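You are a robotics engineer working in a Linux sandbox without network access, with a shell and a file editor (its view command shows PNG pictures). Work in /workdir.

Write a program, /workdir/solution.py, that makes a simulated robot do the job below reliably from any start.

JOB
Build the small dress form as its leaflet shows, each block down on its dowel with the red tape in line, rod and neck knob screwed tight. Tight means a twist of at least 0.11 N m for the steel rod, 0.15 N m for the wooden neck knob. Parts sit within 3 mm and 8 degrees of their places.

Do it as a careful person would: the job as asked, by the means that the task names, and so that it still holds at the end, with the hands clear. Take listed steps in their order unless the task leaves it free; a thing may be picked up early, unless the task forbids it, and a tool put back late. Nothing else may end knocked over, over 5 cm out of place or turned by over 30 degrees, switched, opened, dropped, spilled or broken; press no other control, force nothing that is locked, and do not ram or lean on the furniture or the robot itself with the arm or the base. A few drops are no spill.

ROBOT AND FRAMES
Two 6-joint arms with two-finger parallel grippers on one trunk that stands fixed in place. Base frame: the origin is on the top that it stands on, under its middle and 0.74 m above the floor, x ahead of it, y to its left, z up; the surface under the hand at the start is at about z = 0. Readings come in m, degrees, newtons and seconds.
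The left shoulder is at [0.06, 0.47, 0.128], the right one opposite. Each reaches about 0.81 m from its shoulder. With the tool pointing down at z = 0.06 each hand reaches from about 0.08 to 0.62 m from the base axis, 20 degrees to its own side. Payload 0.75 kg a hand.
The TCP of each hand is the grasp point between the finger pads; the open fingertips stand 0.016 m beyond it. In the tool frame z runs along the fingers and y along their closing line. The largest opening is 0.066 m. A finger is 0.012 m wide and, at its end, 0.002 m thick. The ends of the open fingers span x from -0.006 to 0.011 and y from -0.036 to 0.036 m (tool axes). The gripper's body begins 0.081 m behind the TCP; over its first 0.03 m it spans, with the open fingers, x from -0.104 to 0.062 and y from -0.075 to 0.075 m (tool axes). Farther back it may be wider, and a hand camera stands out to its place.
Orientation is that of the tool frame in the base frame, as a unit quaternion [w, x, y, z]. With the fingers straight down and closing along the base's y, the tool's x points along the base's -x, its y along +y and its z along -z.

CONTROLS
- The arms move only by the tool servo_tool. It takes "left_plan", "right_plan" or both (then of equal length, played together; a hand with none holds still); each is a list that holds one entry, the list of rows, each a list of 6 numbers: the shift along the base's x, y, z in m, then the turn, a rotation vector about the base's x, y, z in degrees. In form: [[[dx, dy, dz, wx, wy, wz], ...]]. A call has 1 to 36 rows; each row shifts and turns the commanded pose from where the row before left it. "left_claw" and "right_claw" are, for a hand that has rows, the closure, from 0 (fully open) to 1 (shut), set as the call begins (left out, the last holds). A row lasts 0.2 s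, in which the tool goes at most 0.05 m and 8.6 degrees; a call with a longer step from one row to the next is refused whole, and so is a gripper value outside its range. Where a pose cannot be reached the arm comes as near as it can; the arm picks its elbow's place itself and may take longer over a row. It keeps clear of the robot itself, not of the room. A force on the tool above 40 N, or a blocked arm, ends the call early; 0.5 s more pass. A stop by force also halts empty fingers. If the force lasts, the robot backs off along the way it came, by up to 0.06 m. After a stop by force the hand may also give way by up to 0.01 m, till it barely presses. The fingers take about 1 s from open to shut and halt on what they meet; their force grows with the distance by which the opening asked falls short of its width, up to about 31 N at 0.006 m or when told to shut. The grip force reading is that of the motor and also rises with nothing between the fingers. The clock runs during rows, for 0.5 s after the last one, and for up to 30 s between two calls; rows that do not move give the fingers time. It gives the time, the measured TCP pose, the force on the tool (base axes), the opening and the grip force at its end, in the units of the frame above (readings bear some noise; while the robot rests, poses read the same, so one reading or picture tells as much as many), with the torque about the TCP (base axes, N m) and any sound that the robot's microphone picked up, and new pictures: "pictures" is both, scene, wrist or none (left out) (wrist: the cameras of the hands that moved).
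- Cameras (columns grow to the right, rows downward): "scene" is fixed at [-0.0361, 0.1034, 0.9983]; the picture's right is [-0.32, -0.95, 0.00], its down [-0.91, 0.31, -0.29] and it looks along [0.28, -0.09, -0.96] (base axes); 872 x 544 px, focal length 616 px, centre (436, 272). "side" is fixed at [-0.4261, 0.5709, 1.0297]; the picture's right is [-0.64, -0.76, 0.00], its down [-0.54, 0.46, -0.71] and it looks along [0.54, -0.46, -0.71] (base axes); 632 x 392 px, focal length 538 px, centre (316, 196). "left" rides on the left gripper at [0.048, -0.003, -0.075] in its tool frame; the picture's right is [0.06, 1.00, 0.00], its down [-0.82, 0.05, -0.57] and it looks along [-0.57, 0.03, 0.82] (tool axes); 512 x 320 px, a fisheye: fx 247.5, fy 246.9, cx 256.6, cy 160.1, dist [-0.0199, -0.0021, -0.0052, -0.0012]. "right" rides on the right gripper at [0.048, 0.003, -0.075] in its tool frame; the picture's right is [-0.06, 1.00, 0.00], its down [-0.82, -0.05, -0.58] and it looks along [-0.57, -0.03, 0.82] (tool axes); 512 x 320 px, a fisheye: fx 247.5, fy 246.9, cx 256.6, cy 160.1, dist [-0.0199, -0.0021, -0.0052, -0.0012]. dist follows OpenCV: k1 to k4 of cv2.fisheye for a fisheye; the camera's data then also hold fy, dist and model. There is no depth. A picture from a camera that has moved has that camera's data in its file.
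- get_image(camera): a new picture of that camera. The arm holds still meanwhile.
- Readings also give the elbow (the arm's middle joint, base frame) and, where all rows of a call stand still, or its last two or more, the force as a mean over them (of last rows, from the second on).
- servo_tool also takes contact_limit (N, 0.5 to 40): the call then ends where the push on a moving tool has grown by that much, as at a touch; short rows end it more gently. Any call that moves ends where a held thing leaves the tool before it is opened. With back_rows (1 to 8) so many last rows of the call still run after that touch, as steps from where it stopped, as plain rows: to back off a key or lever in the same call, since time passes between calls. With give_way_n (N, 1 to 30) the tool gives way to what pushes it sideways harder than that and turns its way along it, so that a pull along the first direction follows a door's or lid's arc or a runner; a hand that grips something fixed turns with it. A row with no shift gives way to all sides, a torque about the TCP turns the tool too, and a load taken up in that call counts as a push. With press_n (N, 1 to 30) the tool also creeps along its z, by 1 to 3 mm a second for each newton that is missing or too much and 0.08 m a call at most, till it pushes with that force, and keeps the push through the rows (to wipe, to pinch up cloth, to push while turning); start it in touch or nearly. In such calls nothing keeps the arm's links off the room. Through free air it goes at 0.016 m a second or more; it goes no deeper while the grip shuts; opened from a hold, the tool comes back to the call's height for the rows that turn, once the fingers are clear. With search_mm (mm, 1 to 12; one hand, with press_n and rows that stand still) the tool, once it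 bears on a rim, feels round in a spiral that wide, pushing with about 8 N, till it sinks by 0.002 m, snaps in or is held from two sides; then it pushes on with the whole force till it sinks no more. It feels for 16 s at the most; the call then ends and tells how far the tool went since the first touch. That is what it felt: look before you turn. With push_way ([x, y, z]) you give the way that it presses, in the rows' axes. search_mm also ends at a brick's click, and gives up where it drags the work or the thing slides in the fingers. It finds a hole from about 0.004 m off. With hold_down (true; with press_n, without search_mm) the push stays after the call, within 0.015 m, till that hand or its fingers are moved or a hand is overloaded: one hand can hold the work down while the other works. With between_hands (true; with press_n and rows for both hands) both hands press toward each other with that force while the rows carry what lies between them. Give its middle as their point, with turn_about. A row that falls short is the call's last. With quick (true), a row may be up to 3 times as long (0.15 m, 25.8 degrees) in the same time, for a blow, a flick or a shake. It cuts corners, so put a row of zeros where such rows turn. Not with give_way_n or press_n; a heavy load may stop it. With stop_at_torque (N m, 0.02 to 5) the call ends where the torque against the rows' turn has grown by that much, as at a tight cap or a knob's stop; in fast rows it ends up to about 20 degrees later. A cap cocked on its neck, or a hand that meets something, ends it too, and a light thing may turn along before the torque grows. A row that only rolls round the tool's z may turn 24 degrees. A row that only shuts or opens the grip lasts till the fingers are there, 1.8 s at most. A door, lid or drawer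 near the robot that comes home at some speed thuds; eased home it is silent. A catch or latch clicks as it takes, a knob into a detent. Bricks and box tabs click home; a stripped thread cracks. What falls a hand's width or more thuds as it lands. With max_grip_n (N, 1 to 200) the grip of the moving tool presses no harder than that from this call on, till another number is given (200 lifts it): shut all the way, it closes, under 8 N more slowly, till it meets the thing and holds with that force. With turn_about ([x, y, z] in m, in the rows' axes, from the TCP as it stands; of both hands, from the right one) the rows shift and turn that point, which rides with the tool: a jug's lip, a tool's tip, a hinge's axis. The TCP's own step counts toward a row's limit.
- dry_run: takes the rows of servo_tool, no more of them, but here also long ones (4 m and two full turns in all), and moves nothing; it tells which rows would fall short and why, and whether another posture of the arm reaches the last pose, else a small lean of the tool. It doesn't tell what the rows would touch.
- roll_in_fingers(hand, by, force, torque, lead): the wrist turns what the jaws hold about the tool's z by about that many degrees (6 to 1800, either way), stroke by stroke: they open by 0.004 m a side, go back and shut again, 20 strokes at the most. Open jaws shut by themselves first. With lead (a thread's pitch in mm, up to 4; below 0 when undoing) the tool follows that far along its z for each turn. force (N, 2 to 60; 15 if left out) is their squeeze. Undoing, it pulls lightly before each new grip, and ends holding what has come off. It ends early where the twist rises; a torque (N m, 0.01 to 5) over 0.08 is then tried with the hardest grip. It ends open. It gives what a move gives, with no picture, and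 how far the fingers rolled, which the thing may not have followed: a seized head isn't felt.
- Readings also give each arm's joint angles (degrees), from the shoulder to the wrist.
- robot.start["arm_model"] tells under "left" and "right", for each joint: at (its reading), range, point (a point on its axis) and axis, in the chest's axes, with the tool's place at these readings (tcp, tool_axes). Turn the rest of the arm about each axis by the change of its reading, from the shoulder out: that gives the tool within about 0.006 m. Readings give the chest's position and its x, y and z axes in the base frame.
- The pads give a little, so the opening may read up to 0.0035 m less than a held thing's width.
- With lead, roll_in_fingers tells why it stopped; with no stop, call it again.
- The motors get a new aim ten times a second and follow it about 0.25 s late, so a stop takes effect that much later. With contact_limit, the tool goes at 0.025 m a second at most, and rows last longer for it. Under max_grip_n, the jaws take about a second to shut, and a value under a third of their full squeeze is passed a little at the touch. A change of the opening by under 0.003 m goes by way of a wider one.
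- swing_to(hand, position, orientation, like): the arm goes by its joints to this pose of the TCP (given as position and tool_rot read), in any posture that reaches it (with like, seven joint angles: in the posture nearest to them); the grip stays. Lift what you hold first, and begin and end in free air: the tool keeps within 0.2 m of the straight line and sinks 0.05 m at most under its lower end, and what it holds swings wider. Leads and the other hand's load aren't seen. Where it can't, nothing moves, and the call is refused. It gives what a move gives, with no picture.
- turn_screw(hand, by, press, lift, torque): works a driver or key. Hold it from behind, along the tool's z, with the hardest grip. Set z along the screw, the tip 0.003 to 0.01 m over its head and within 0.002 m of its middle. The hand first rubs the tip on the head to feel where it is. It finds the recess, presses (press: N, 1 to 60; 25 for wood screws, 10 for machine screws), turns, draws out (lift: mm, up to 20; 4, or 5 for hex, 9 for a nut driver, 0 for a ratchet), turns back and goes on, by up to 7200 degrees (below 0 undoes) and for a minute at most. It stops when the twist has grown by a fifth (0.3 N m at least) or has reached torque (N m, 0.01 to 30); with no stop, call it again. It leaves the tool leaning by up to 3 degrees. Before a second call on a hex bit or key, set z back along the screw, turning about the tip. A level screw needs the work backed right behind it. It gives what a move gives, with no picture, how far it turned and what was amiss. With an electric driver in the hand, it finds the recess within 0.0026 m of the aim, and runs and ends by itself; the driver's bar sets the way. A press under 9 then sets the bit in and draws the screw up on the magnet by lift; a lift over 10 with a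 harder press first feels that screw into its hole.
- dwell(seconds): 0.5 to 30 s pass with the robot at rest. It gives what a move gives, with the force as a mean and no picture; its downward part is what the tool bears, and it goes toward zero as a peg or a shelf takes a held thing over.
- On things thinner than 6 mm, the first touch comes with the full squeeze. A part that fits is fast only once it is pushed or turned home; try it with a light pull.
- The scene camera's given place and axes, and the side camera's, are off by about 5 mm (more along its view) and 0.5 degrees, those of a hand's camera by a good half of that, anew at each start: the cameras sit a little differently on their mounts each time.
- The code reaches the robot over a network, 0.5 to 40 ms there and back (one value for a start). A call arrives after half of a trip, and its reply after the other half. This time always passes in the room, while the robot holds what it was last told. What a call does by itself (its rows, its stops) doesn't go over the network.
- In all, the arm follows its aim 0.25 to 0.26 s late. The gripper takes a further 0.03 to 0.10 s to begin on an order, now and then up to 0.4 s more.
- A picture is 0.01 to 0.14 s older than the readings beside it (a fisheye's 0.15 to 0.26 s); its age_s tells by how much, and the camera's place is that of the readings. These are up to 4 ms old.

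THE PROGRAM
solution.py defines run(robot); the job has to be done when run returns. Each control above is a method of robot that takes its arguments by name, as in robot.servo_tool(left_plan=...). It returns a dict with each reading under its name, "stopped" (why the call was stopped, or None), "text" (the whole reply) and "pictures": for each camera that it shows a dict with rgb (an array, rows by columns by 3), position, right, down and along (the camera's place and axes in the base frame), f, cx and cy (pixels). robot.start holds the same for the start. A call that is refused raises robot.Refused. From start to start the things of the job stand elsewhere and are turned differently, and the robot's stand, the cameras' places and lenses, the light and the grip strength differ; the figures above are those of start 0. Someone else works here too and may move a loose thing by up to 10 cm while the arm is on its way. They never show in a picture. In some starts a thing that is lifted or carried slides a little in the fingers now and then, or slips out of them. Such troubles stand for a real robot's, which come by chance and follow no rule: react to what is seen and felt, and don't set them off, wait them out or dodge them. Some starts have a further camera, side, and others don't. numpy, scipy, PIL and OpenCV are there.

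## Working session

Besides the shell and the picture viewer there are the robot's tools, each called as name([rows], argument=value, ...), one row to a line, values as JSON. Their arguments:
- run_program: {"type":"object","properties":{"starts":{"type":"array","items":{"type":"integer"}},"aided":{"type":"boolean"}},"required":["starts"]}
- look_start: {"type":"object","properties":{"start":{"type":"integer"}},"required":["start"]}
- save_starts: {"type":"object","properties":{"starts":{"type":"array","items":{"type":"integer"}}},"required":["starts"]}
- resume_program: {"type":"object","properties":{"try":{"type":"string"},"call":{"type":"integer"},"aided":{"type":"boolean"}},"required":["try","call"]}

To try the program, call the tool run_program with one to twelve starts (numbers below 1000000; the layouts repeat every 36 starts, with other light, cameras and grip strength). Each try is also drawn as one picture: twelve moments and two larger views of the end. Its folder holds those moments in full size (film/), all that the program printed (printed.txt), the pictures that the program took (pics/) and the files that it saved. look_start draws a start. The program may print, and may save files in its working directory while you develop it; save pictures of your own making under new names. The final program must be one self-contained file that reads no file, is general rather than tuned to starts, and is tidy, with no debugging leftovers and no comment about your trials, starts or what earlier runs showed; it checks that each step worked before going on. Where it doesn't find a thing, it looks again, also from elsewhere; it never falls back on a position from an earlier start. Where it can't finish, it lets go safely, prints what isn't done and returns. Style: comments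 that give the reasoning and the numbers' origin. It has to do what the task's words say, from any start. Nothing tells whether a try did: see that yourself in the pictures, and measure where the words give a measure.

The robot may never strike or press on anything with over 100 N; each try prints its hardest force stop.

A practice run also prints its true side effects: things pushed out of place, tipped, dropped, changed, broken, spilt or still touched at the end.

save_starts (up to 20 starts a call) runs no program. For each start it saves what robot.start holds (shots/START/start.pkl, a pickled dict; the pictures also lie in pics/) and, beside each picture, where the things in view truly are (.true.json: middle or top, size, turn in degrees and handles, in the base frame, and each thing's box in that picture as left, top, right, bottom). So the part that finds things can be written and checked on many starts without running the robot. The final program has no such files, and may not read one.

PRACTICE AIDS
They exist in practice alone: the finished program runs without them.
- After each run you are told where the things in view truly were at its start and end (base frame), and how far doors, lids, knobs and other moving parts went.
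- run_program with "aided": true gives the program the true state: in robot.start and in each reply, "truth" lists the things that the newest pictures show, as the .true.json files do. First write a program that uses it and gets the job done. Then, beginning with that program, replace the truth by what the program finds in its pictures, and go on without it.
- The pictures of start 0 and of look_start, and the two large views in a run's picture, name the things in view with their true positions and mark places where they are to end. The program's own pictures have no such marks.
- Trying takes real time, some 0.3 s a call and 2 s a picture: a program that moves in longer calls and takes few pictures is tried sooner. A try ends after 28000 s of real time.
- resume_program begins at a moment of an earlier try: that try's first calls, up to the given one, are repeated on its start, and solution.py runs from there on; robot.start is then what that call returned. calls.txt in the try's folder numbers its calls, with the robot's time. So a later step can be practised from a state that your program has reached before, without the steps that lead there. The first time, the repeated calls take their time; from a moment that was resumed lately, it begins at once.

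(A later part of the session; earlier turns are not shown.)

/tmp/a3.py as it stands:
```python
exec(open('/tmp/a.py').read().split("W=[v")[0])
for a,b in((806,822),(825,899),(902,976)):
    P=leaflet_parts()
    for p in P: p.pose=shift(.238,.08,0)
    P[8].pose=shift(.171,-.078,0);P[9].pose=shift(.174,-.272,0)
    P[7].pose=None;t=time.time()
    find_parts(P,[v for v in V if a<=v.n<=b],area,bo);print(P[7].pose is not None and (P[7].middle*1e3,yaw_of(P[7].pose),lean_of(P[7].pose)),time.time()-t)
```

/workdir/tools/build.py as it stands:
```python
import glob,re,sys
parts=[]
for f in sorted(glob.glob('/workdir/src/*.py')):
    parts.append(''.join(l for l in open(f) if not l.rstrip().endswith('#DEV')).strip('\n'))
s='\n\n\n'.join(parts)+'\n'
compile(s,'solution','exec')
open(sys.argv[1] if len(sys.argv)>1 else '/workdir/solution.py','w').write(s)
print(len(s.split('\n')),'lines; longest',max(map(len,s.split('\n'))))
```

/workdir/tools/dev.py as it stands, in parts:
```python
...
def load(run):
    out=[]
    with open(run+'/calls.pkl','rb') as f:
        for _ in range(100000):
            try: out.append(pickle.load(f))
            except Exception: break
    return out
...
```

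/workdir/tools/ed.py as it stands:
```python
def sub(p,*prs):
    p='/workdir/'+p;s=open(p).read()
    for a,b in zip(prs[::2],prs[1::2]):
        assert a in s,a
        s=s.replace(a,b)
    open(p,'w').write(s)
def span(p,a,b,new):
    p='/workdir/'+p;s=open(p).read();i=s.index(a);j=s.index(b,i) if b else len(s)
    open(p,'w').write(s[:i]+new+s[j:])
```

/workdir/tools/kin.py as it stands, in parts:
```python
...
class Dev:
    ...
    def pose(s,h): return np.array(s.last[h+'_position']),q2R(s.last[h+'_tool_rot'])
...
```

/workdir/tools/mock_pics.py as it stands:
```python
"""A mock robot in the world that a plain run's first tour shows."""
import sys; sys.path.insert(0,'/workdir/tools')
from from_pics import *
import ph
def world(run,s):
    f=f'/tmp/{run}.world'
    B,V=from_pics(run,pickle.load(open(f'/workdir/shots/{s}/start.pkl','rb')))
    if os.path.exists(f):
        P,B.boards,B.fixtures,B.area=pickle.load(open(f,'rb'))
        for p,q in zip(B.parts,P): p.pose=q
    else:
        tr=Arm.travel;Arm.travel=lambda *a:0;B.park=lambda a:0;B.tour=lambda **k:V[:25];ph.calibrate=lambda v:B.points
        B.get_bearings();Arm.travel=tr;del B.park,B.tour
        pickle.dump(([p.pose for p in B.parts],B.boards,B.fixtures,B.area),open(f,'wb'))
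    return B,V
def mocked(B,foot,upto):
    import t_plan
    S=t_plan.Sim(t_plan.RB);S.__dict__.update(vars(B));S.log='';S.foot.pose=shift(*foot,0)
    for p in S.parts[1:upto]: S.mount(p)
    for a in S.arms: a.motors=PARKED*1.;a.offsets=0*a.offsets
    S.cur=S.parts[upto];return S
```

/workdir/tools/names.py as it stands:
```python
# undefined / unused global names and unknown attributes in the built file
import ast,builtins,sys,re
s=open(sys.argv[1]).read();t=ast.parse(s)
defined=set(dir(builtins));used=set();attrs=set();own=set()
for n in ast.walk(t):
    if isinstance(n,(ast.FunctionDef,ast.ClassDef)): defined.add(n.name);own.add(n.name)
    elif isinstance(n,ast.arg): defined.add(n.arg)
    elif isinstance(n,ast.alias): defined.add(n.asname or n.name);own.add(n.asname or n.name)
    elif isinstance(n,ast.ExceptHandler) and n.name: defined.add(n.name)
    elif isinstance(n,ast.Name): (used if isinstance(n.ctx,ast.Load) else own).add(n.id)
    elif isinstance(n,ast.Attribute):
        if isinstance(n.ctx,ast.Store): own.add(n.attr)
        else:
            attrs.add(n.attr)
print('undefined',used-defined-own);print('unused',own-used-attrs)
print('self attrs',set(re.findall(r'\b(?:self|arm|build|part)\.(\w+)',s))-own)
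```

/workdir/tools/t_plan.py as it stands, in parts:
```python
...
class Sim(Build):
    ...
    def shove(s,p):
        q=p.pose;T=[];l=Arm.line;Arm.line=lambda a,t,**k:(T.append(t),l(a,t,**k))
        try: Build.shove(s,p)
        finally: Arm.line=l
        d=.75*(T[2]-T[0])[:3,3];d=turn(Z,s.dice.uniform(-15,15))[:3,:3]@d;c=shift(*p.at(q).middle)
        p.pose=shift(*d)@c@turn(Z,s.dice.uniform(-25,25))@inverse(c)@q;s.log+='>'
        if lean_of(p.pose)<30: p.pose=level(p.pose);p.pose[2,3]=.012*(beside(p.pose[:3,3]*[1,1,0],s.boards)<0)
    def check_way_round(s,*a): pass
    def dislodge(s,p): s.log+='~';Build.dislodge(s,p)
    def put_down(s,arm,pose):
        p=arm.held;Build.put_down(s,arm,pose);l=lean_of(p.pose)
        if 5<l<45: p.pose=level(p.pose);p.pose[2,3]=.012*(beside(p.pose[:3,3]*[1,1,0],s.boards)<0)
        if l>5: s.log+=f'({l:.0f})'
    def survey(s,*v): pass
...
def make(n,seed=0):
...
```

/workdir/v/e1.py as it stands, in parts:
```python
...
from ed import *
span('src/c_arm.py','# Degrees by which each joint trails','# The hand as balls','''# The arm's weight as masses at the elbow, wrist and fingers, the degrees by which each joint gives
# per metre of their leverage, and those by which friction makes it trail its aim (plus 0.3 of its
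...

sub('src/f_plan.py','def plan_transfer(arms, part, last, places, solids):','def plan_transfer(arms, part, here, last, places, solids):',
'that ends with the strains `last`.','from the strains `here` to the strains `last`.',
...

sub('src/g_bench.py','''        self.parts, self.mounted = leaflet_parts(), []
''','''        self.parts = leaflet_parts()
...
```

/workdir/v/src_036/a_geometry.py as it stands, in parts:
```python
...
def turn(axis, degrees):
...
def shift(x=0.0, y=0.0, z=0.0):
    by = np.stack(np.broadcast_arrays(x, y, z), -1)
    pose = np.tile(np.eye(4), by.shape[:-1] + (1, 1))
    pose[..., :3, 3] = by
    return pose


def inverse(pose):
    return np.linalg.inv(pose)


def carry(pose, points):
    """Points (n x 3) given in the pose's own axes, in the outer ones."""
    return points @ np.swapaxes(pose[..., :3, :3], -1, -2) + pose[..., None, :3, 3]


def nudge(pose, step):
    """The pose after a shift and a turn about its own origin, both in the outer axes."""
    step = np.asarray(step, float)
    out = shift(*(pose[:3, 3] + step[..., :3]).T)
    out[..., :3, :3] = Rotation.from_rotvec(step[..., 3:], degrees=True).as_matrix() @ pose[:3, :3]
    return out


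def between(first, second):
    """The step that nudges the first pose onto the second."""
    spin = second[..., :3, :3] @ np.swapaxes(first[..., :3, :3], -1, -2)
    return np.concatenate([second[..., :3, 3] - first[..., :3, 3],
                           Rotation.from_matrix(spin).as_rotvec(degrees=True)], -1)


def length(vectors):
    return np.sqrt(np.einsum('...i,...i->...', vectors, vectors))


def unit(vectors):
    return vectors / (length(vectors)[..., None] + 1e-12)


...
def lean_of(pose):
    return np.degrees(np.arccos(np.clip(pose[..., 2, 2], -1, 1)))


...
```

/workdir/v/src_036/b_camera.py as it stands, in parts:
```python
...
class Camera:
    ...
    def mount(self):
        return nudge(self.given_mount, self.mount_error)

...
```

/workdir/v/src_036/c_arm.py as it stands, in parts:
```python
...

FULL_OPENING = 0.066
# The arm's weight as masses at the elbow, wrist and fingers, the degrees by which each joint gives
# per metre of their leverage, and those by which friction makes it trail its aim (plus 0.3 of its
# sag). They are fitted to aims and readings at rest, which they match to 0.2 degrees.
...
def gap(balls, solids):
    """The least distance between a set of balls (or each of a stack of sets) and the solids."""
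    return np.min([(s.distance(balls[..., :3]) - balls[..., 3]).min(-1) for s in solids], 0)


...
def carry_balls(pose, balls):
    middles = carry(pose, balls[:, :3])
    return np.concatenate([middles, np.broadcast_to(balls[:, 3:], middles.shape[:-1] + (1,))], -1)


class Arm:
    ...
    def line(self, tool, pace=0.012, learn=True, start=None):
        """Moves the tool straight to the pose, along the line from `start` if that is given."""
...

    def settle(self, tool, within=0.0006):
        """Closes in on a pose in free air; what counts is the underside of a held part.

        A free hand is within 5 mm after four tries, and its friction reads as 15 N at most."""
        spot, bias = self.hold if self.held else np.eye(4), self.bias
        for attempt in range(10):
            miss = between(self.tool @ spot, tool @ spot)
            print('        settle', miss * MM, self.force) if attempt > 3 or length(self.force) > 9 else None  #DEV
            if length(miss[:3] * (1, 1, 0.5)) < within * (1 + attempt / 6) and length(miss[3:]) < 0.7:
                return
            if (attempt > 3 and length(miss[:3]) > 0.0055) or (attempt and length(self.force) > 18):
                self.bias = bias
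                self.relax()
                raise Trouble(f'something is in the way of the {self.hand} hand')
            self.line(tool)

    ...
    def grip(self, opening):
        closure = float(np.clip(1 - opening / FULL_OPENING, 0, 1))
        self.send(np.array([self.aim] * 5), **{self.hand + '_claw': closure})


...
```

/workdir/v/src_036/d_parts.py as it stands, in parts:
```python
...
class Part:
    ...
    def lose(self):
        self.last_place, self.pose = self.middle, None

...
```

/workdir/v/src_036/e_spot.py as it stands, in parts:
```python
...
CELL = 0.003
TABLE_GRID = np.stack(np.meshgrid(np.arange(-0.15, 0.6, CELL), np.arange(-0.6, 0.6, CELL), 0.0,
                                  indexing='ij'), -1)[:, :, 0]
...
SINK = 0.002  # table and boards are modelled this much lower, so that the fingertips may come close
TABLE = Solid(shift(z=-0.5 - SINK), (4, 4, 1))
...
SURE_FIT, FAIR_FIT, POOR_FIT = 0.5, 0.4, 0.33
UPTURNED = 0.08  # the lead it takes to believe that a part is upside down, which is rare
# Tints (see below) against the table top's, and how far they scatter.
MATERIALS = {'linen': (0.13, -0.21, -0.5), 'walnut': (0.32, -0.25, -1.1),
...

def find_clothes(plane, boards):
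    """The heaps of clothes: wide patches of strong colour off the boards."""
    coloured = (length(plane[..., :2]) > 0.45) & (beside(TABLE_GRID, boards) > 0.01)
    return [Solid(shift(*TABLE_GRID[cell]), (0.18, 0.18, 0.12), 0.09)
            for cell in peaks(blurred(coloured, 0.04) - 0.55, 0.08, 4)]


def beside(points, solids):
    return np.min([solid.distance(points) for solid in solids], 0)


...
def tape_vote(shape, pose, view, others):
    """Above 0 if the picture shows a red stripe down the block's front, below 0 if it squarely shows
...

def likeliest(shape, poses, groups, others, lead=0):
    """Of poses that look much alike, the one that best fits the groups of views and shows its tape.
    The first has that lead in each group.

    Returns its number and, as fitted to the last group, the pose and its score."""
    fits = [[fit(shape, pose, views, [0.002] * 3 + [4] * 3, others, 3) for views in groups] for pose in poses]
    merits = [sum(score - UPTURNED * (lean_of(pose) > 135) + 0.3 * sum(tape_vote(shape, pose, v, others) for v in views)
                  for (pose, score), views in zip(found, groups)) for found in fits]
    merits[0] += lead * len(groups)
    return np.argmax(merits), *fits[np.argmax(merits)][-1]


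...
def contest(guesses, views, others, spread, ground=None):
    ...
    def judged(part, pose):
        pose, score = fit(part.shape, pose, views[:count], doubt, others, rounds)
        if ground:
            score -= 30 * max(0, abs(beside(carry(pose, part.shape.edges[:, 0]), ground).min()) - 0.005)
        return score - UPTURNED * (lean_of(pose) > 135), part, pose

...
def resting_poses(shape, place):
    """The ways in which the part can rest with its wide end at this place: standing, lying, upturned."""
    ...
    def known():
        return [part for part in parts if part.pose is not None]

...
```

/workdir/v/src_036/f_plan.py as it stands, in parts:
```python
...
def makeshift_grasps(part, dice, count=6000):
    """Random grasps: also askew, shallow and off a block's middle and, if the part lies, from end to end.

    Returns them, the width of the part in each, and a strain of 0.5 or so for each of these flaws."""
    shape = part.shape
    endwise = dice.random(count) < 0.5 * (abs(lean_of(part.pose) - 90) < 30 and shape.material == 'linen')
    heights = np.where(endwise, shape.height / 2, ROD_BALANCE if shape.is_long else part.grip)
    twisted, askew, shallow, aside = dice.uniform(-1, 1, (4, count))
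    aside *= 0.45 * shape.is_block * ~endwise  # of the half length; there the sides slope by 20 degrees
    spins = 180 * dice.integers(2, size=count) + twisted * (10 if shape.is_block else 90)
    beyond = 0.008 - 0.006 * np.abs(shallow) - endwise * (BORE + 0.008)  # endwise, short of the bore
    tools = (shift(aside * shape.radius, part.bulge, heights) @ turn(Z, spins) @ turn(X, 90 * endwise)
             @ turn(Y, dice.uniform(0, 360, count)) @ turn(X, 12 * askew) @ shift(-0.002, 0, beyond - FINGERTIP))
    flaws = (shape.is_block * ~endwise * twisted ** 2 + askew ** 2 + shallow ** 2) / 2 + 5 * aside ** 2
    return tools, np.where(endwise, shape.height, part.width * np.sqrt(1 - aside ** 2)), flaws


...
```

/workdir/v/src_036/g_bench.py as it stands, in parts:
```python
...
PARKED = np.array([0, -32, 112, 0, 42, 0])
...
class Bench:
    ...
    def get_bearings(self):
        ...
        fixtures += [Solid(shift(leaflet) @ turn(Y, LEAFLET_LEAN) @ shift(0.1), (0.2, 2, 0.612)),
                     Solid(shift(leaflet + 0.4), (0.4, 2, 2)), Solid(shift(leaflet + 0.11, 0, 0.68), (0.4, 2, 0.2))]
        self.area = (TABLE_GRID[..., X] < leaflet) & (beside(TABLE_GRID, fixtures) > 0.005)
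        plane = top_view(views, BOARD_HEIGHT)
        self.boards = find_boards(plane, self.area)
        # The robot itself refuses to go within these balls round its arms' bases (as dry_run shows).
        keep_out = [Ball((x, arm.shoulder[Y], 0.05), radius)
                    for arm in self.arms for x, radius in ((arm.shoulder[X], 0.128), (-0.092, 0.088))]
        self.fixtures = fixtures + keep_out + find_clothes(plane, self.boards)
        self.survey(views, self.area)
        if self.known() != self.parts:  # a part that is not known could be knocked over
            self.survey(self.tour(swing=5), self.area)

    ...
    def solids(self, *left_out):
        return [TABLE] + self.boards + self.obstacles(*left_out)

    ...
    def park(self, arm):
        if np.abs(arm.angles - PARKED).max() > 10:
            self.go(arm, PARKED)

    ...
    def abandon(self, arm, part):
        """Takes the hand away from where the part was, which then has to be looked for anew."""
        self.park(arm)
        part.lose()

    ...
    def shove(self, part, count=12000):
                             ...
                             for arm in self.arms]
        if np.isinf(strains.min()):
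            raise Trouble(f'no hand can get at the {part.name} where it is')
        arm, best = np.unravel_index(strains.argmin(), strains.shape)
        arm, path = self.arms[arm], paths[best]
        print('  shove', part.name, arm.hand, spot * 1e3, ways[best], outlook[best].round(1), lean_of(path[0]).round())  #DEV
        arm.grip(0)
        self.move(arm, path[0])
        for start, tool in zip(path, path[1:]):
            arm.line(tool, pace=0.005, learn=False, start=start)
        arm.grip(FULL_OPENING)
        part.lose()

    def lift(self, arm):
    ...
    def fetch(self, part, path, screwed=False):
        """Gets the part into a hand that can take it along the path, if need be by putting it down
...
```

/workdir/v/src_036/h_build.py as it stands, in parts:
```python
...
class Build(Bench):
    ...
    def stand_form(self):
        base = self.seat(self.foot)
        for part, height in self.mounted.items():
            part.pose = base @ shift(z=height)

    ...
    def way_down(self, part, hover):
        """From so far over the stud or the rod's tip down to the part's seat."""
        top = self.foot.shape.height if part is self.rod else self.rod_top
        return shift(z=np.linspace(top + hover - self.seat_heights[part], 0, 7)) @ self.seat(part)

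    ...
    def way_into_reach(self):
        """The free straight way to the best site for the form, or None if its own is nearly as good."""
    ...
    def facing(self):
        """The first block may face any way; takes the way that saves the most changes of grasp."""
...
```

View /tmp/o.png

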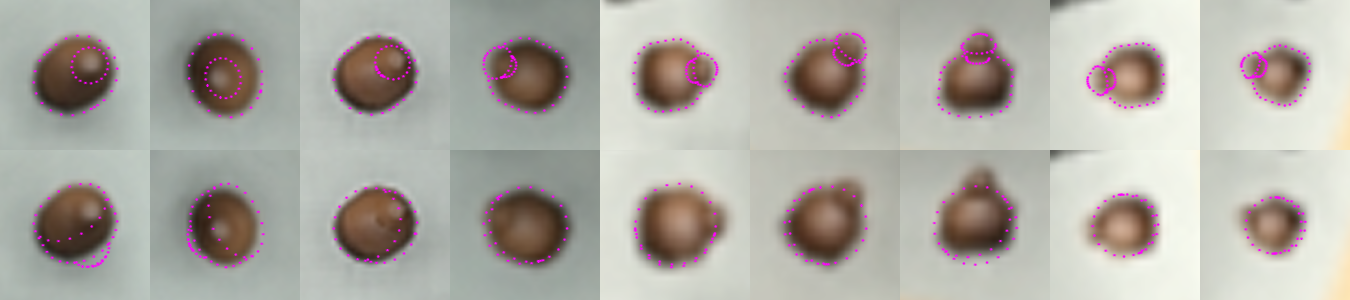

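```bash
cd /workdir; python3 - <<'EOF'
import sys; sys.path.insert(0,'tools')
from ed import *
sub('src/e_spot.py','np.arange(-0.15, 0.6, CELL)','np.arange(-0.15, 0.72, CELL)',
'''UPTURNED = 0.08  # the lead it takes to believe that a part is upside down, which is rare
''','',
'''def likeliest(shape''','''def rarity(pose):
    """The lead that it takes to believe in a pose. Parts are seldom head down, but with its head
    hidden under it, a blurred knob fits as well as it does upright."""
    return np.interp(lean_of(pose), (95, 120), (0, 0.08))


def likeliest(shape''',
'score - UPTURNED * (lean_of(pose) > 135) + 0.3 * sum(tape_vote(shape, pose, v, others) for v in views)','score - rarity(pose) + 0.3 * sum(tape_vote(shape, pose, view, others) for view in views)',
'score - UPTURNED * (lean_of(pose) > 135), part','score - rarity(pose), part')
sub('src/f_plan.py','''    aside *= 0.45 * shape.is_block * ~endwise  # of the half length; there the sides slope by 20 degrees
''','''    oval = shape.is_block * ~endwise  # much over 10 degrees or 8 mm off its middle, the pads would squeeze it out
''','shift(aside * shape.radius, part.bulge','shift(0.008 * oval * aside, part.bulge',
'''    flaws = (shape.is_block * ~endwise * twisted ** 2 + askew ** 2 + shallow ** 2) / 2 + 5 * aside ** 2
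    return tools, np.where(endwise, shape.height, part.width * np.sqrt(1 - aside ** 2)), flaws
''','''    flaws = (oval * (twisted ** 2 + aside ** 2) + askew ** 2 + shallow ** 2) / 2
    return tools, np.where(endwise, shape.height, part.width), flaws
''','a strain of 0.5 or so for each','a strain of up to 0.5 for each')
sub('src/g_bench.py','''        for start, tool in zip(path, path[1:]):
            arm.line(tool, pace=0.005, learn=False, start=start)
        arm.grip(FULL_OPENING)
        part.lose()
''','''        try:
            if arm.feel_along(path[0], path[1]):
                arm.feel_along(path[1], path[3])
            arm.line(shift(*(path[4] - path[3])[:3, 3]) @ arm.tool, learn=False)
        finally:
            self.abandon(arm, part)
        arm.grip(FULL_OPENING)
''')
sub('src/c_arm.py','''    def settle(self, tool, within=0.0006):
        """Closes in on a pose in free air; what counts is the underside of a held part.

        A free hand is within 5 mm after four tries, and its friction reads as 15 N at most."""
''','''    def feel_along(self, start, end):
        """Moves the tool along the line in ten steps, unless it meets something firm; returns whether it got there."""
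        tools = nudge(start, np.linspace(0, 1, 11)[:, None] * between(start, end))
        for before, tool in zip(tools, tools[1:]):
            self.line(tool, pace=0.005, learn=False, start=before)
            if length(self.force) > FIRM:
                return False
        return True

    def settle(self, tool, within=0.0006):
        """Closes in on a pose in free air; what counts is the underside of a held part.

        A free hand is within 5 mm after four tries."""
''','length(self.force) > 18)','length(self.force) > FIRM)','''FULL_OPENING = 0.066
''','''FULL_OPENING = 0.066
FIRM = 18  # N; the joints' friction alone reads as 15 N at most
''')
sub('tools/t_plan.py','.75*(T[2]-T[0])[:3,3]','.75*(T[19]-T[9])[:3,3]')
EOF
grep -n UPTURNED src/*.py; rm /tmp/*.world
cat > /tmp/c2.py <<'EOF'
import sys; sys.path.insert(0,'/workdir/tools')
from mock_pics import *
B,V=world('036_start2038',2038);p=B.parts[6]
print([(inverse(s.into)[:3,3]*1e3).round() for s in B.fixtures[17:]])
S=mocked(B,(.267,-.118),6);S.yaw=-65;S.stand_form()
for q in pickle.load(open('/tmp/q2038.pkl','rb'))*2:
    p.pose=q;print('--')
    for a in S.arms: a.held=None;a.motors=PARKED*1.
    try: S.fetch(p,S.way_down(p,.012))
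    except Trouble as e: print(e)
EOF
python3 /tmp/c2.py > /tmp/1.txt 2>&1 & python3 - <<'EOF' 2>&1 | grep -v refit
import sys; sys.path.insert(0,'/workdir/tools')
from mock_pics import *
B,V=world('036_start2041',2041);print([(p.name,int(lean_of(p.pose))) for p in B.parts],[(inverse(s.into)[:3,3]*1e3).round() for s in B.fixtures[17:]+B.boards])
EOF
wait; grep -v '^    ' /tmp/1.txt
```

```text
[('foot', 0), ('rod', 0), ('riser', 0), ('hip block', 0), ('high hip block', 0), ('waist block', 15), ('bust block', 13), ('shoulder block', 0), ('neck piece', 0), ('neck knob', 0)] [array([333., 597.,   0.]), array([ 501., -402.,    0.]), array([483., 321.,   0.]), array([717., 597.,   0.]), array([243., 207.,  -2.]), array([ 258., -261.,   -2.])]
[array([ 717., -405.,    0.]), array([477., 597.,   0.]), array([654., 321.,   0.])]
--
  fetch bust block left 55.0 [487.1 325.1  10. ] 0.0 None
--
  fetch bust block left 55.0 [505.6 303.7  11.4] 1.0 None
--
  fetch bust block left 55.0 [487.1 325.1  10. ] 0.0 None
--
  fetch bust block left 55.0 [505.6 303.7  11.4] 1.0 None
```

```bash
cd /workdir; python3 - <<'EOF'
import sys; sys.path.insert(0,'tools')
from ed import *
sub('src/e_spot.py','''def find_clothes(plane, boards):
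    """The heaps of clothes: wide patches of strong colour off the boards."""
    coloured = (length(plane[..., :2]) > 0.45) & (beside(TABLE_GRID, boards) > 0.01)
''','''def find_clothes(plane, boards, wall):
    """The heaps of clothes: wide patches of strong colour off the boards and short of the wall."""
    coloured = (length(plane[..., :2]) > 0.45) & (beside(TABLE_GRID, boards) > 0.01) & (TABLE_GRID[..., X] < wall)
''','np.arange(-0.15, 0.72, CELL)','np.arange(-0.15, 0.75, CELL)')
sub('src/g_bench.py','find_clothes(plane, self.boards)','find_clothes(plane, self.boards, leaflet + 0.18)')
EOF
rm /tmp/*.world
cat > tools/t_dead.py <<'EOF'
"""Dead ends of the planner for parts that were moved or dropped at random."""
from t_plan import *
t0=time.time();seed=int(sys.argv[1]);N=0
while time.time()-t0<float(sys.argv[2]):
    seed+=1;rg=np.random.default_rng(seed);n=int(rg.integers(36))
    with contextlib.redirect_stdout(io.StringIO()):
        B=make(n,seed)
        if len(B.known())<10: continue
        w=B.way_into_reach()
        if w is not None: B.foot.pose=shift(*w[-1])@B.foot.pose
        k=int(rg.integers(2,10));p=B.cur=B.parts[k];B.yaw=B.facing()
        for q in B.parts[1:k]: B.mount(q)
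        home=p.middle
    for rep in range(4):
      with contextlib.redirect_stdout(io.StringIO()):
        for a in B.arms: a.held=None;a.motors=PARKED*1.
        for _ in range(200):
            c=(home+rg.uniform(.03,.1)*turn(Z,rg.uniform(0,360))[:3,0])*(1,1,0);c[2]=.012*(beside(c,B.boards)<0)
            R=resting_poses(p.shape,np.zeros(3));p.pose=shift(*c)@turn(Z,rg.uniform(0,360))@(R[0] if rep%2 else R[rg.integers(len(R))])
            if gap(carry_balls(p.pose,p.shape.balls),[s for s in B.fixtures[:13]+B.boards+[s for q in B.known(p) for s in q.solids()]])>0 and beside(c,B.fixtures[17:])>p.shape.depth-.01: break
        B.log='';m=(p.middle*1e3).round();l=lean_of(p.pose).round();N+=1
        try: B.fetch(p,B.way_down(p,.01),k==9)
        except Trouble as e: B.log+=f' !!! {e}'
      if '>' in B.log or '!' in B.log: print(seed,rep,'L',n,p.name,m,l,B.log,flush=True)
print(N,'cases')
EOF
cd tools; (python3 /tmp/c2.py 2>&1 | grep -v '^    ' | head -2; python3 t_dead.py 1000 150) > /tmp/1.txt 2>&1 & python3 t_dead.py 2000 200; wait; cat /tmp/1.txt
```

```text
[array([477., 597.,   0.]), array([ 636., -390.,    0.]), array([633., 315.,   0.])]
--
Traceback (most recent call last):
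  File "/workdir/tools/t_dead.py", line 22, in <module>
    try: B.fetch(p,B.way_down(p,.01),k==9)
         ~~~~~~~^^^^^^^^^^^^^^^^^^^^^^^^^^
  File "/workdir/src/g_bench.py", line 431, in fetch
    self.dislodge(part)
    ~~~~~~~~~~~~~^^^^^^
  File "/workdir/tools/t_plan.py", line 26, in dislodge
    def dislodge(s,p): s.log+='~';Build.dislodge(s,p)
                                  ~~~~~~~~~~~~~~^^^^^
  File "/workdir/src/g_bench.py", line 377, in dislodge
    self.put_aside(arm)
    ~~~~~~~~~~~~~~^^^^^
  File "/workdir/src/g_bench.py", line 354, in put_aside
    return self.put_down(arm, poses[strains.argmin()])
           ~~~~~~~~~~~~~^^^^^^^^^^^^^^^^^^^^^^^^^^^^^^
  File "/workdir/tools/t_plan.py", line 28, in put_down
    p=arm.held;Build.put_down(s,arm,pose);l=lean_of(p.pose)
                                            ~~~~~~~^^^^^^^^
  File "/workdir/src/a_geometry.py", line 93, in lean_of
    return np.degrees(np.arccos(np.clip(pose[..., 2, 2], -1, 1)))
                                        ~~~~^^^^^^^^^^^
TypeError: 'NoneType' object is not subscriptable
Traceback (most recent call last):
  File "/workdir/tools/t_dead.py", line 22, in <module>
    try: B.fetch(p,B.way_down(p,.01),k==9)
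         ~~~~~~~^^^^^^^^^^^^^^^^^^^^^^^^^^
  File "/workdir/src/g_bench.py", line 431, in fetch
    self.dislodge(part)
    ~~~~~~~~~~~~~^^^^^^
  File "/workdir/tools/t_plan.py", line 26, in dislodge
    def dislodge(s,p): s.log+='~';Build.dislodge(s,p)
                                  ~~~~~~~~~~~~~~^^^^^
  File "/workdir/src/g_bench.py", line 377, in dislodge
    self.put_aside(arm)
    ~~~~~~~~~~~~~~^^^^^
  File "/workdir/src/g_bench.py", line 354, in put_aside
    return self.put_down(arm, poses[strains.argmin()])
           ~~~~~~~~~~~~~^^^^^^^^^^^^^^^^^^^^^^^^^^^^^^
  File "/workdir/tools/t_plan.py", line 28, in put_down
    p=arm.held;Build.put_down(s,arm,pose);l=lean_of(p.pose)
                                            ~~~~~~~^^^^^^^^
  File "/workdir/src/a_geometry.py", line 93, in lean_of
    return np.degrees(np.arccos(np.clip(pose[..., 2, 2], -1, 1)))
                                        ~~~~^^^^^^^^^^^
TypeError: 'NoneType' object is not subscriptable
```

```bash
cd /workdir; python3 - <<'EOF'
import sys; sys.path.insert(0,'tools')
from ed import *
sub('tools/t_plan.py',"    def check_way_round(s,*a): pass\n","    def check_way_round(s,*a): pass\n    def abandon(s,arm,p): s.park(arm)\n",
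"        if l>5: s.log","""        if 45<=l and 5<l%90<85:
            ax=unit(np.cross((0,0,1),p.pose[:3,2]));p.pose=nudge(p.pose,np.r_[0,0,0,ax*((90 if l<135 else 180)-l)]);p.pose[2,3]+=.03;p.pose[2,3]+=SINK-beside(carry(p.pose,p.shape.edges[:,0]),s.boards+[TABLE]).min()
        if l>5: s.log""")
EOF
cd tools; python3 t_dead.py 1000 240 > /tmp/1.txt 2>&1 & python3 t_dead.py 2000 240 2>&1 | tail -30; wait; tail -30 /tmp/1.txt
```

```text
2003 1 L 28 high hip block [228. 284.  28.] 0.0 ~>LL
2003 3 L 28 high hip block [269. 340.  28.] 0.0 ~>LR
40 cases
1002 2 L 21 waist block [186. 393.  34.] 90.0 ~>~L(30)LL
1008 2 L 12 hip block [333. 249.  40.] 90.0 ~>~L(30)RL
1015 0 L 20 high hip block [183. 378.  28.] 0.0 ~>LL
1015 1 L 20 high hip block [184. 392.  28.] 0.0 ~>~LLL
64 cases
```

```bash
cd /workdir; python3 tools/build.py; python3 tools/names.py solution.py; awk 'length>120' solution.py; cd tools; (python3 t_det.py 032_start164 032_start172 032_start174 032_start175 > /tmp/1.txt 2>&1) & python3 /tmp/a3.py | tail -3; wait; cat /tmp/1.txt; cd ..; cp solution.py v/solution_037.py; rm -rf v/src_037; cp -r src v/src_037
```

```text
2262 lines; longest 120
undefined set()
unused {'run', '_'}
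self attrs set()
(array([178.5, 357.7,  31.7]), np.float64(7.0997201967249906), np.float64(105.65919533602802)) 11.498666286468506
(array([178.2, 358.1,  31.1]), np.float64(6.745790161913024), np.float64(105.1447690288172)) 16.912832975387573
(array([178.3, 357.9,  31.3]), np.float64(6.917611319570245), np.float64(105.27963875712076)) 15.498995304107666
Traceback (most recent call last):
  File "/workdir/tools/t_det.py", line 9, in <module>
    pl=top_view(V,.012);bo=find_boards(pl,area);cl=find_clothes(pl,bo)
                                                   ~~~~~~~~~~~~^^^^^^^
TypeError: find_clothes() missing 1 required positional argument: 'wall'
```

```bash
cd /workdir/tools; sed -i 's/find_clothes(pl,bo)/find_clothes(pl,bo,lx+.18);print([(inverse(s.into)[:2,3]*1e3).round().tolist() for s in bo+cl],T["block board"]["centre"],T.get("stem board",{}).get("centre"))/' t_det.py; (python3 t_det.py 032_start164 032_start172 032_start174 032_start175 032_start179 032_start165 > /tmp/1.txt 2>&1) & python3 t_det.py 032_start147 032_start149 032_start150 032_start156 032_start161 032_start173; wait; cat /tmp/1.txt
```

```text
[[237.0, 252.0], [234.0, -213.0], [477.0, -345.0], [462.0, 369.0], [321.0, 597.0]] [0.239, 0.256, 0.006] [0.24, -0.215, 0.012]
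== 032_start147 13 s [-4.5 -1.7  0.3] 
[[189.0, 252.0], [189.0, -213.0], [429.0, -339.0], [420.0, 378.0], [270.0, 597.0]] [0.19, 0.255, 0.006] [0.19, -0.215, 0.012]
== 032_start149 25 s [-0.5  0.7 -0.6] 
[[189.0, 252.0], [192.0, -207.0], [432.0, -339.0], [423.0, 366.0], [264.0, 597.0]] [0.19, 0.255, 0.006] [0.19, -0.208, 0.012]
== 032_start150 14 s [ 0.5 -1.9 -0. ] 
[[246.0, 255.0], [264.0, -195.0], [480.0, -345.0], [480.0, 366.0], [324.0, 597.0]] [0.24, 0.255, 0.006] [0.257, -0.199, 0.012]
== 032_start156 13 s [7.  3.3 3.6] 
[[294.0, 153.0], [291.0, -315.0], [381.0, 573.0], [537.0, -450.0], [534.0, 261.0]] [0.29, 0.155, 0.006] [0.29, -0.315, 0.012]
== 032_start161 20 s [ 2.7 -0.6 -3.6] neck k 0.58 [2,-1,0] y0 t13/0
[[297.0, 207.0], [303.0, -252.0], [381.0, 597.0], [540.0, -390.0], [534.0, 312.0]] [0.29, 0.205, 0.006] [0.294, -0.257, 0.012]
== 032_start173 31 s [ 7.6  1.9 -0.4] 
[[288.0, 303.0], [288.0, -165.0], [528.0, -294.0], [525.0, 411.0]] [0.29, 0.305, 0.006] [0.29, -0.165, 0.012]
== 032_start164 23 s [-2.3 -2.5  0.9] 
[[243.0, 267.0], [240.0, -213.0], [480.0, -342.0], [468.0, 369.0], [327.0, 597.0]] [0.24, 0.269, 0.006] [0.24, -0.215, 0.012]
== 032_start172 15 s [ 0.8  0.  -2. ] neck k 0.42 [-2,-5,0] y-0 t14/32
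[[186.0, 255.0], [207.0, -189.0], [429.0, -336.0], [417.0, 375.0], [255.0, 597.0]] [0.19, 0.255, 0.006] [0.203, -0.192, 0.012]
== 032_start174 12 s [-1.5  2.7  1.2] 
[[249.0, 252.0], [243.0, -216.0], [486.0, -348.0], [483.0, 363.0], [336.0, 597.0]] [0.24, 0.255, 0.006] [0.24, -0.215, 0.012]
== 032_start175 14 s [ 6.3 -2.1  0. ] 
[[291.0, 204.0], [291.0, -264.0], [378.0, 597.0], [531.0, 309.0], [531.0, -399.0]] [0.29, 0.205, 0.006] [0.29, -0.265, 0.012]
== 032_start179 15 s [ 2.4  0.3 -1.4] 
[[237.0, 306.0], [225.0, -150.0], [477.0, -294.0], [468.0, 420.0]] [0.24, 0.305, 0.006] [0.231, -0.152, 0.012]
== 032_start165 24 s [-3.9  2.3 -0.5] 
```

run_program(starts=[3046,3045,3057,3058,3027,3029,3030,3036,3041,3044,3052,3053])

```text
start 3046: the program ran to its end; ended at 1578 s after 931 calls; force stops 0; side effects: none; picture: runs/038_start3046/film.png
truly, at the start (base frame, m): dress form foot middle [0.316, -0.045, 0.017], turned 138.0 degrees; turned wooden riser middle [0.467, -0.232, 0.028], turned -7.0 degrees; hip block middle [0.479, 0.153, 0.035], turned -84.0 degrees; high hip block middle [0.391, 0.275, 0.032], turned -98.0 degrees; waist block middle [0.349, 0.125, 0.034], turned -70.0 degrees; bust block middle [0.483, 0.323, 0.039], turned -77.0 degrees; shoulder block middle [0.295, 0.256, 0.031], turned -117.0 degrees; neck piece middle [0.356, -0.412, 0.009], turned -121.0 degrees; steel rod middle [0.46, -0.315, 0.149], turned 90.0 degrees; wooden neck knob middle [0.411, -0.392, 0.015], turned -152.0 degrees; stem board middle [0.39, -0.265, 0.012], turned -90.0 degrees; block board middle [0.392, 0.213, 0.006], turned -90.0 degrees; dress form leaflet middle [0.63, -0.041, 0.133], turned -90.0 degrees; green t-shirt middle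 [0.633, 0.304, 0.029], its own corners (two of the hem, then the upper outer ends) [[0.652, 0.352, 0.002], [0.647, 0.286, 0.001], [0.653, 0.218, 0.001], [0.595, 0.369, 0.001]], the middle of its top edge [0.618, 0.249, 0.022], 20% lying open; thread stand base middle [0.525, -0.045, 0.638], turned -90.0 degrees
truly, at the end (base frame, m): dress form foot middle [0.268, -0.117, 0.017], turned 127.0 degrees; turned wooden riser middle [0.269, -0.117, 0.063], turned 85.0 degrees; hip block middle [0.27, -0.116, 0.102], turned -54.0 degrees; high hip block middle [0.269, -0.116, 0.137], turned -53.0 degrees; waist block middle [0.268, -0.117, 0.17], turned -52.0 degrees; bust block middle [0.266, -0.119, 0.21], turned -55.0 degrees; shoulder block middle [0.268, -0.118, 0.248], turned -54.0 degrees; neck piece middle [0.269, -0.117, 0.276], turned -145.0 degrees; steel rod middle [0.268, -0.117, 0.159], turned -62.0 degrees; wooden neck knob middle [0.268, -0.117, 0.299], turned 19.0 degrees; folded blue t-shirt middle [0.605, -0.365, 0.63], turned -91.0 degrees; folded yellow t-shirt middle [0.595, -0.369, 0.651], turned -89.0 degrees; purple shorts middle [0.464, 0.584, 0.022], its own corners (two of the hem, then the upper outer ends) [[0.441, 0.529, 0.002], [0.447, 0.637, 0.001], [0.47, 0.631, 0.015], [0.492, 0.624, 0.001]], the middle of its top edge [0.449, 0.67, 0.024], 29% lying open; folded brown shorts middle [0.582, 0.281, 0.627], turned -91.0 degrees; orange t-shirt middle [0.644, -0.393, 0.029], its own corners (two of the hem, then the upper outer ends) [[0.624, -0.441, 0.002], [0.629, -0.376, 0.001], [0.623, -0.308, 0.001], [0.681, -0.459, 0.001]], the middle of its top edge [0.658, -0.339, 0.022], 20% lying open; stem board middle [0.39, -0.265, 0.012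], turned -90.0 degrees
The rod is tightened with 0.29 N m.
hip block, attempt 1: the left arm stopped: stopped in row 12 (left hand): the held thing left the tool; the commanded pose is now the measured one
hip block, attempt 2: the left arm stopped: stopped in row 9 (left hand): the held thing left the tool; the commanded pose is now the measured one
The neck knob is tightened with 0.29 N m.
The dress form is built.

start 3045: the program ran to its end; ended at 1787 s after 1060 calls; force stops 0; side effects: none; picture: runs/038_start3045/film.png
truly, at the start (base frame, m): dress form foot middle [0.168, 0.032, 0.017], turned 7.0 degrees; turned wooden riser middle [0.177, -0.266, 0.016], turned 121.0 degrees; hip block middle [0.315, 0.205, 0.035], turned -91.0 degrees; high hip block middle [0.231, 0.466, 0.02], turned 2.0 degrees; waist block middle [0.259, 0.342, 0.034], turned -104.0 degrees; bust block middle [0.125, 0.347, 0.039], turned 38.0 degrees; shoulder block middle [0.204, 0.188, 0.031], turned -69.0 degrees; neck piece middle [0.314, -0.01, 0.009], turned -2.0 degrees; steel rod middle [0.307, -0.19, 0.149], turned 99.0 degrees; wooden neck knob middle [0.293, -0.296, 0.015], turned 128.0 degrees; block board middle [0.24, 0.305, 0.006], turned -90.0 degrees; green t-shirt middle [0.483, 0.404, 0.029], its own corners (two of the hem, then the upper outer ends) [[0.503, 0.452, 0.002], [0.497, 0.386, 0.001], [0.503, 0.318, 0.001], [0.445, 0.469, 0.001]], the middle of its top edge [0.468, 0.349, 0.022], 20% lying open; dress form leaflet middle [0.475, 0.055, 0.133], turned -90.0 degrees; orange t-shirt middle [0.493, -0.294, 0.029], its own corners (two of the hem, then the upper outer ends) [[0.473, -0.342, 0.002], [0.479, -0.276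, 0.001], [0.473, -0.208, 0.001], [0.531, -0.359, 0.001]], the middle of its top edge [0.508, -0.239, 0.022], 20% lying open; thread stand base middle [0.375, 0.055, 0.638], turned -90.0 degrees; folded blue t-shirt middle [0.455, -0.266, 0.63], turned -91.0 degrees
truly, at the end (base frame, m): dress form foot middle [0.18, 0.062, 0.017], turned 8.0 degrees; turned wooden riser middle [0.179, 0.062, 0.063], turned -53.0 degrees; hip block middle [0.181, 0.061, 0.102], turned -121.0 degrees; high hip block middle [0.181, 0.062, 0.137], turned -120.0 degrees; waist block middle [0.18, 0.063, 0.17], turned -120.0 degrees; bust block middle [0.177, 0.063, 0.21], turned -121.0 degrees; shoulder block middle [0.179, 0.062, 0.248], turned -122.0 degrees; neck piece middle [0.18, 0.062, 0.276], turned 38.0 degrees; steel rod middle [0.18, 0.062, 0.159], turned -39.0 degrees; wooden neck knob middle [0.18, 0.062, 0.299], turned -149.0 degrees; folded blue t-shirt middle [0.455, -0.266, 0.63], turned -91.0 degrees; green t-shirt middle [0.483, 0.404, 0.029], its own corners (two of the hem, then the upper outer ends) [[0.503, 0.452, 0.002], [0.497, 0.386, 0.001], [0.503, 0.318, 0.001], [0.445, 0.469, 0.001]], the middle of its top edge [0.468, 0.349, 0.022], 20% lying open; folded yellow t-shirt middle [0.445, -0.27, 0.651], turned -89.0 degrees; orange t-shirt middle [0.493, -0.294, 0.029], its own corners (two of the hem, then the upper outer ends) [[0.473, -0.342, 0.002], [0.479, -0.276, 0.001], [0.473, -0.208, 0.001], [0.531, -0.359, 0.001]], the middle of its top edge [0.508, -0.239, 0.022], 20% lying open; purple shorts middle [0.315, 0.684, 0.022], its own corners (two of the hem, then the upper outer ends) [[0.292, 0.628, 0.002], [0.297, 0.737, 0.001], [0.32, 0.731,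 0.015], [0.342, 0.723, 0.001]], the middle of its top edge [0.299, 0.77, 0.024], 29% lying open; block board middle [0.241, 0.304, 0.006], turned -90.0 degrees
The rod is tightened with 0.22 N m.
The neck knob is tightened with 0.23 N m.
The dress form is built.

start 3057: the program ran to its end; ended at 1553 s after 913 calls; force stops 0; side effects: none; picture: runs/038_start3057/film.png
truly, at the start (base frame, m): dress form foot middle [0.368, -0.042, 0.017], turned -162.0 degrees; turned wooden riser middle [0.238, -0.093, 0.016], turned 76.0 degrees; hip block middle [0.426, 0.199, 0.035], turned -81.0 degrees; high hip block middle [0.358, 0.362, 0.032], turned -70.0 degrees; waist block middle [0.251, 0.223, 0.034], turned 172.0 degrees; bust block middle [0.247, 0.359, 0.039], turned -75.0 degrees; shoulder block middle [0.299, 0.133, 0.031], turned -84.0 degrees; neck piece middle [0.313, -0.273, 0.021], turned -9.0 degrees; steel rod middle [0.41, -0.265, 0.149], turned 90.0 degrees; wooden neck knob middle [0.444, -0.353, 0.015], turned 131.0 degrees; block board middle [0.337, 0.254, 0.006], turned -87.0 degrees; stem board middle [0.34, -0.215, 0.012], turned -90.0 degrees; dress form leaflet middle [0.575, 0.005, 0.133], turned -90.0 degrees; green t-shirt middle [0.582, 0.354, 0.029], its own corners (two of the hem, then the upper outer ends) [[0.602, 0.402, 0.002], [0.597, 0.336, 0.001], [0.603, 0.268, 0.001], [0.545, 0.419, 0.001]], the middle of its top edge [0.568, 0.299, 0.022], 20% lying open; orange t-shirt middle [0.593, -0.343, 0.029], its own corners (two of the hem, then the upper outer ends) [[0.574, -0.391, 0.002], [0.579, -0.326, 0.001], [0.573, -0.258, 0.001], [0.631, -0.409, 0.001]], the middle of its top edge [0.608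, -0.289, 0.022], 20% lying open; thread stand base middle [0.475, 0.005, 0.638], turned -90.0 degrees
truly, at the end (base frame, m): dress form foot middle [0.185, 0.068, 0.017], turned -155.0 degrees; turned wooden riser middle [0.185, 0.068, 0.063], turned 76.0 degrees; hip block middle [0.186, 0.067, 0.102], turned -123.0 degrees; high hip block middle [0.186, 0.067, 0.137], turned -124.0 degrees; waist block middle [0.184, 0.068, 0.17], turned -124.0 degrees; bust block middle [0.182, 0.07, 0.21], turned -124.0 degrees; shoulder block middle [0.184, 0.068, 0.248], turned -124.0 degrees; neck piece middle [0.185, 0.068, 0.276], turned 9.0 degrees; steel rod middle [0.185, 0.068, 0.159], turned 126.0 degrees; wooden neck knob middle [0.185, 0.068, 0.299], turned 65.0 degrees; folded brown shorts middle [0.532, 0.331, 0.627], turned -91.0 degrees; folded teal shorts middle [0.535, 0.329, 0.643], turned -89.0 degrees; folded blue t-shirt middle [0.555, -0.315, 0.63], turned -91.0 degrees; folded yellow t-shirt middle [0.545, -0.319, 0.651], turned -89.0 degrees; red tape gun middle [0.54, 0.662, 0.649], turned -90.0 degrees; purple shorts middle [0.414, 0.634, 0.022], its own corners (two of the hem, then the upper outer ends) [[0.391, 0.578, 0.002], [0.397, 0.687, 0.001], [0.42, 0.681, 0.015], [0.442, 0.674, 0.001]], the middle of its top edge [0.399, 0.72, 0.024], 29% lying open
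The rod is tightened with 0.23 N m.
bust block, attempt 1: the left arm stopped: stopped in row 3 (left hand): the held thing left the tool; the commanded pose is now the measured one
The neck knob is tightened with 0.24 N m.
The dress form is built.

start 3058: the program ran to its end; ended at 1551 s after 923 calls; force stops 0; side effects: none; picture: runs/038_start3058/film.png
truly, at the start (base frame, m): dress form foot middle [0.281, -0.004, 0.017], turned -86.0 degrees; turned wooden riser middle [0.238, -0.342, 0.016], turned -94.0 degrees; hip block middle [0.312, 0.146, 0.035], turned 100.0 degrees; high hip block middle [0.271, 0.387, 0.028], turned 133.0 degrees; waist block middle [0.426, 0.013, 0.022], turned -51.0 degrees; bust block middle [0.423, 0.313, 0.039], turned -94.0 degrees; shoulder block middle [0.203, 0.259, 0.027], turned -64.0 degrees; neck piece middle [0.288, -0.186, 0.021], turned -113.0 degrees; steel rod middle [0.423, -0.251, 0.149], turned 90.0 degrees; wooden neck knob middle [0.339, -0.321, 0.015], turned 164.0 degrees; stem board middle [0.353, -0.201, 0.012], turned -90.0 degrees; block board middle [0.34, 0.251, 0.006], turned -90.0 degrees; dress form leaflet middle [0.586, 0.003, 0.133], turned -90.0 degrees; green t-shirt middle [0.583, 0.354, 0.029], its own corners (two of the hem, then the upper outer ends) [[0.603, 0.402, 0.002], [0.597, 0.336, 0.001], [0.603, 0.268, 0.001], [0.545, 0.419, 0.001]], the middle of its top edge [0.568, 0.299, 0.022], 20% lying open; orange t-shirt middle [0.593, -0.344, 0.029], its own corners (two of the hem, then the upper outer ends) [[0.573, -0.392, 0.002], [0.579, -0.326, 0.001], [0.573, -0.258, 0.001], [0.631, -0.409, 0.001]], the middle of its top edge [0.608, -0.289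, 0.022], 20% lying open; thread stand base middle [0.475, 0.005, 0.638], turned -90.0 degrees
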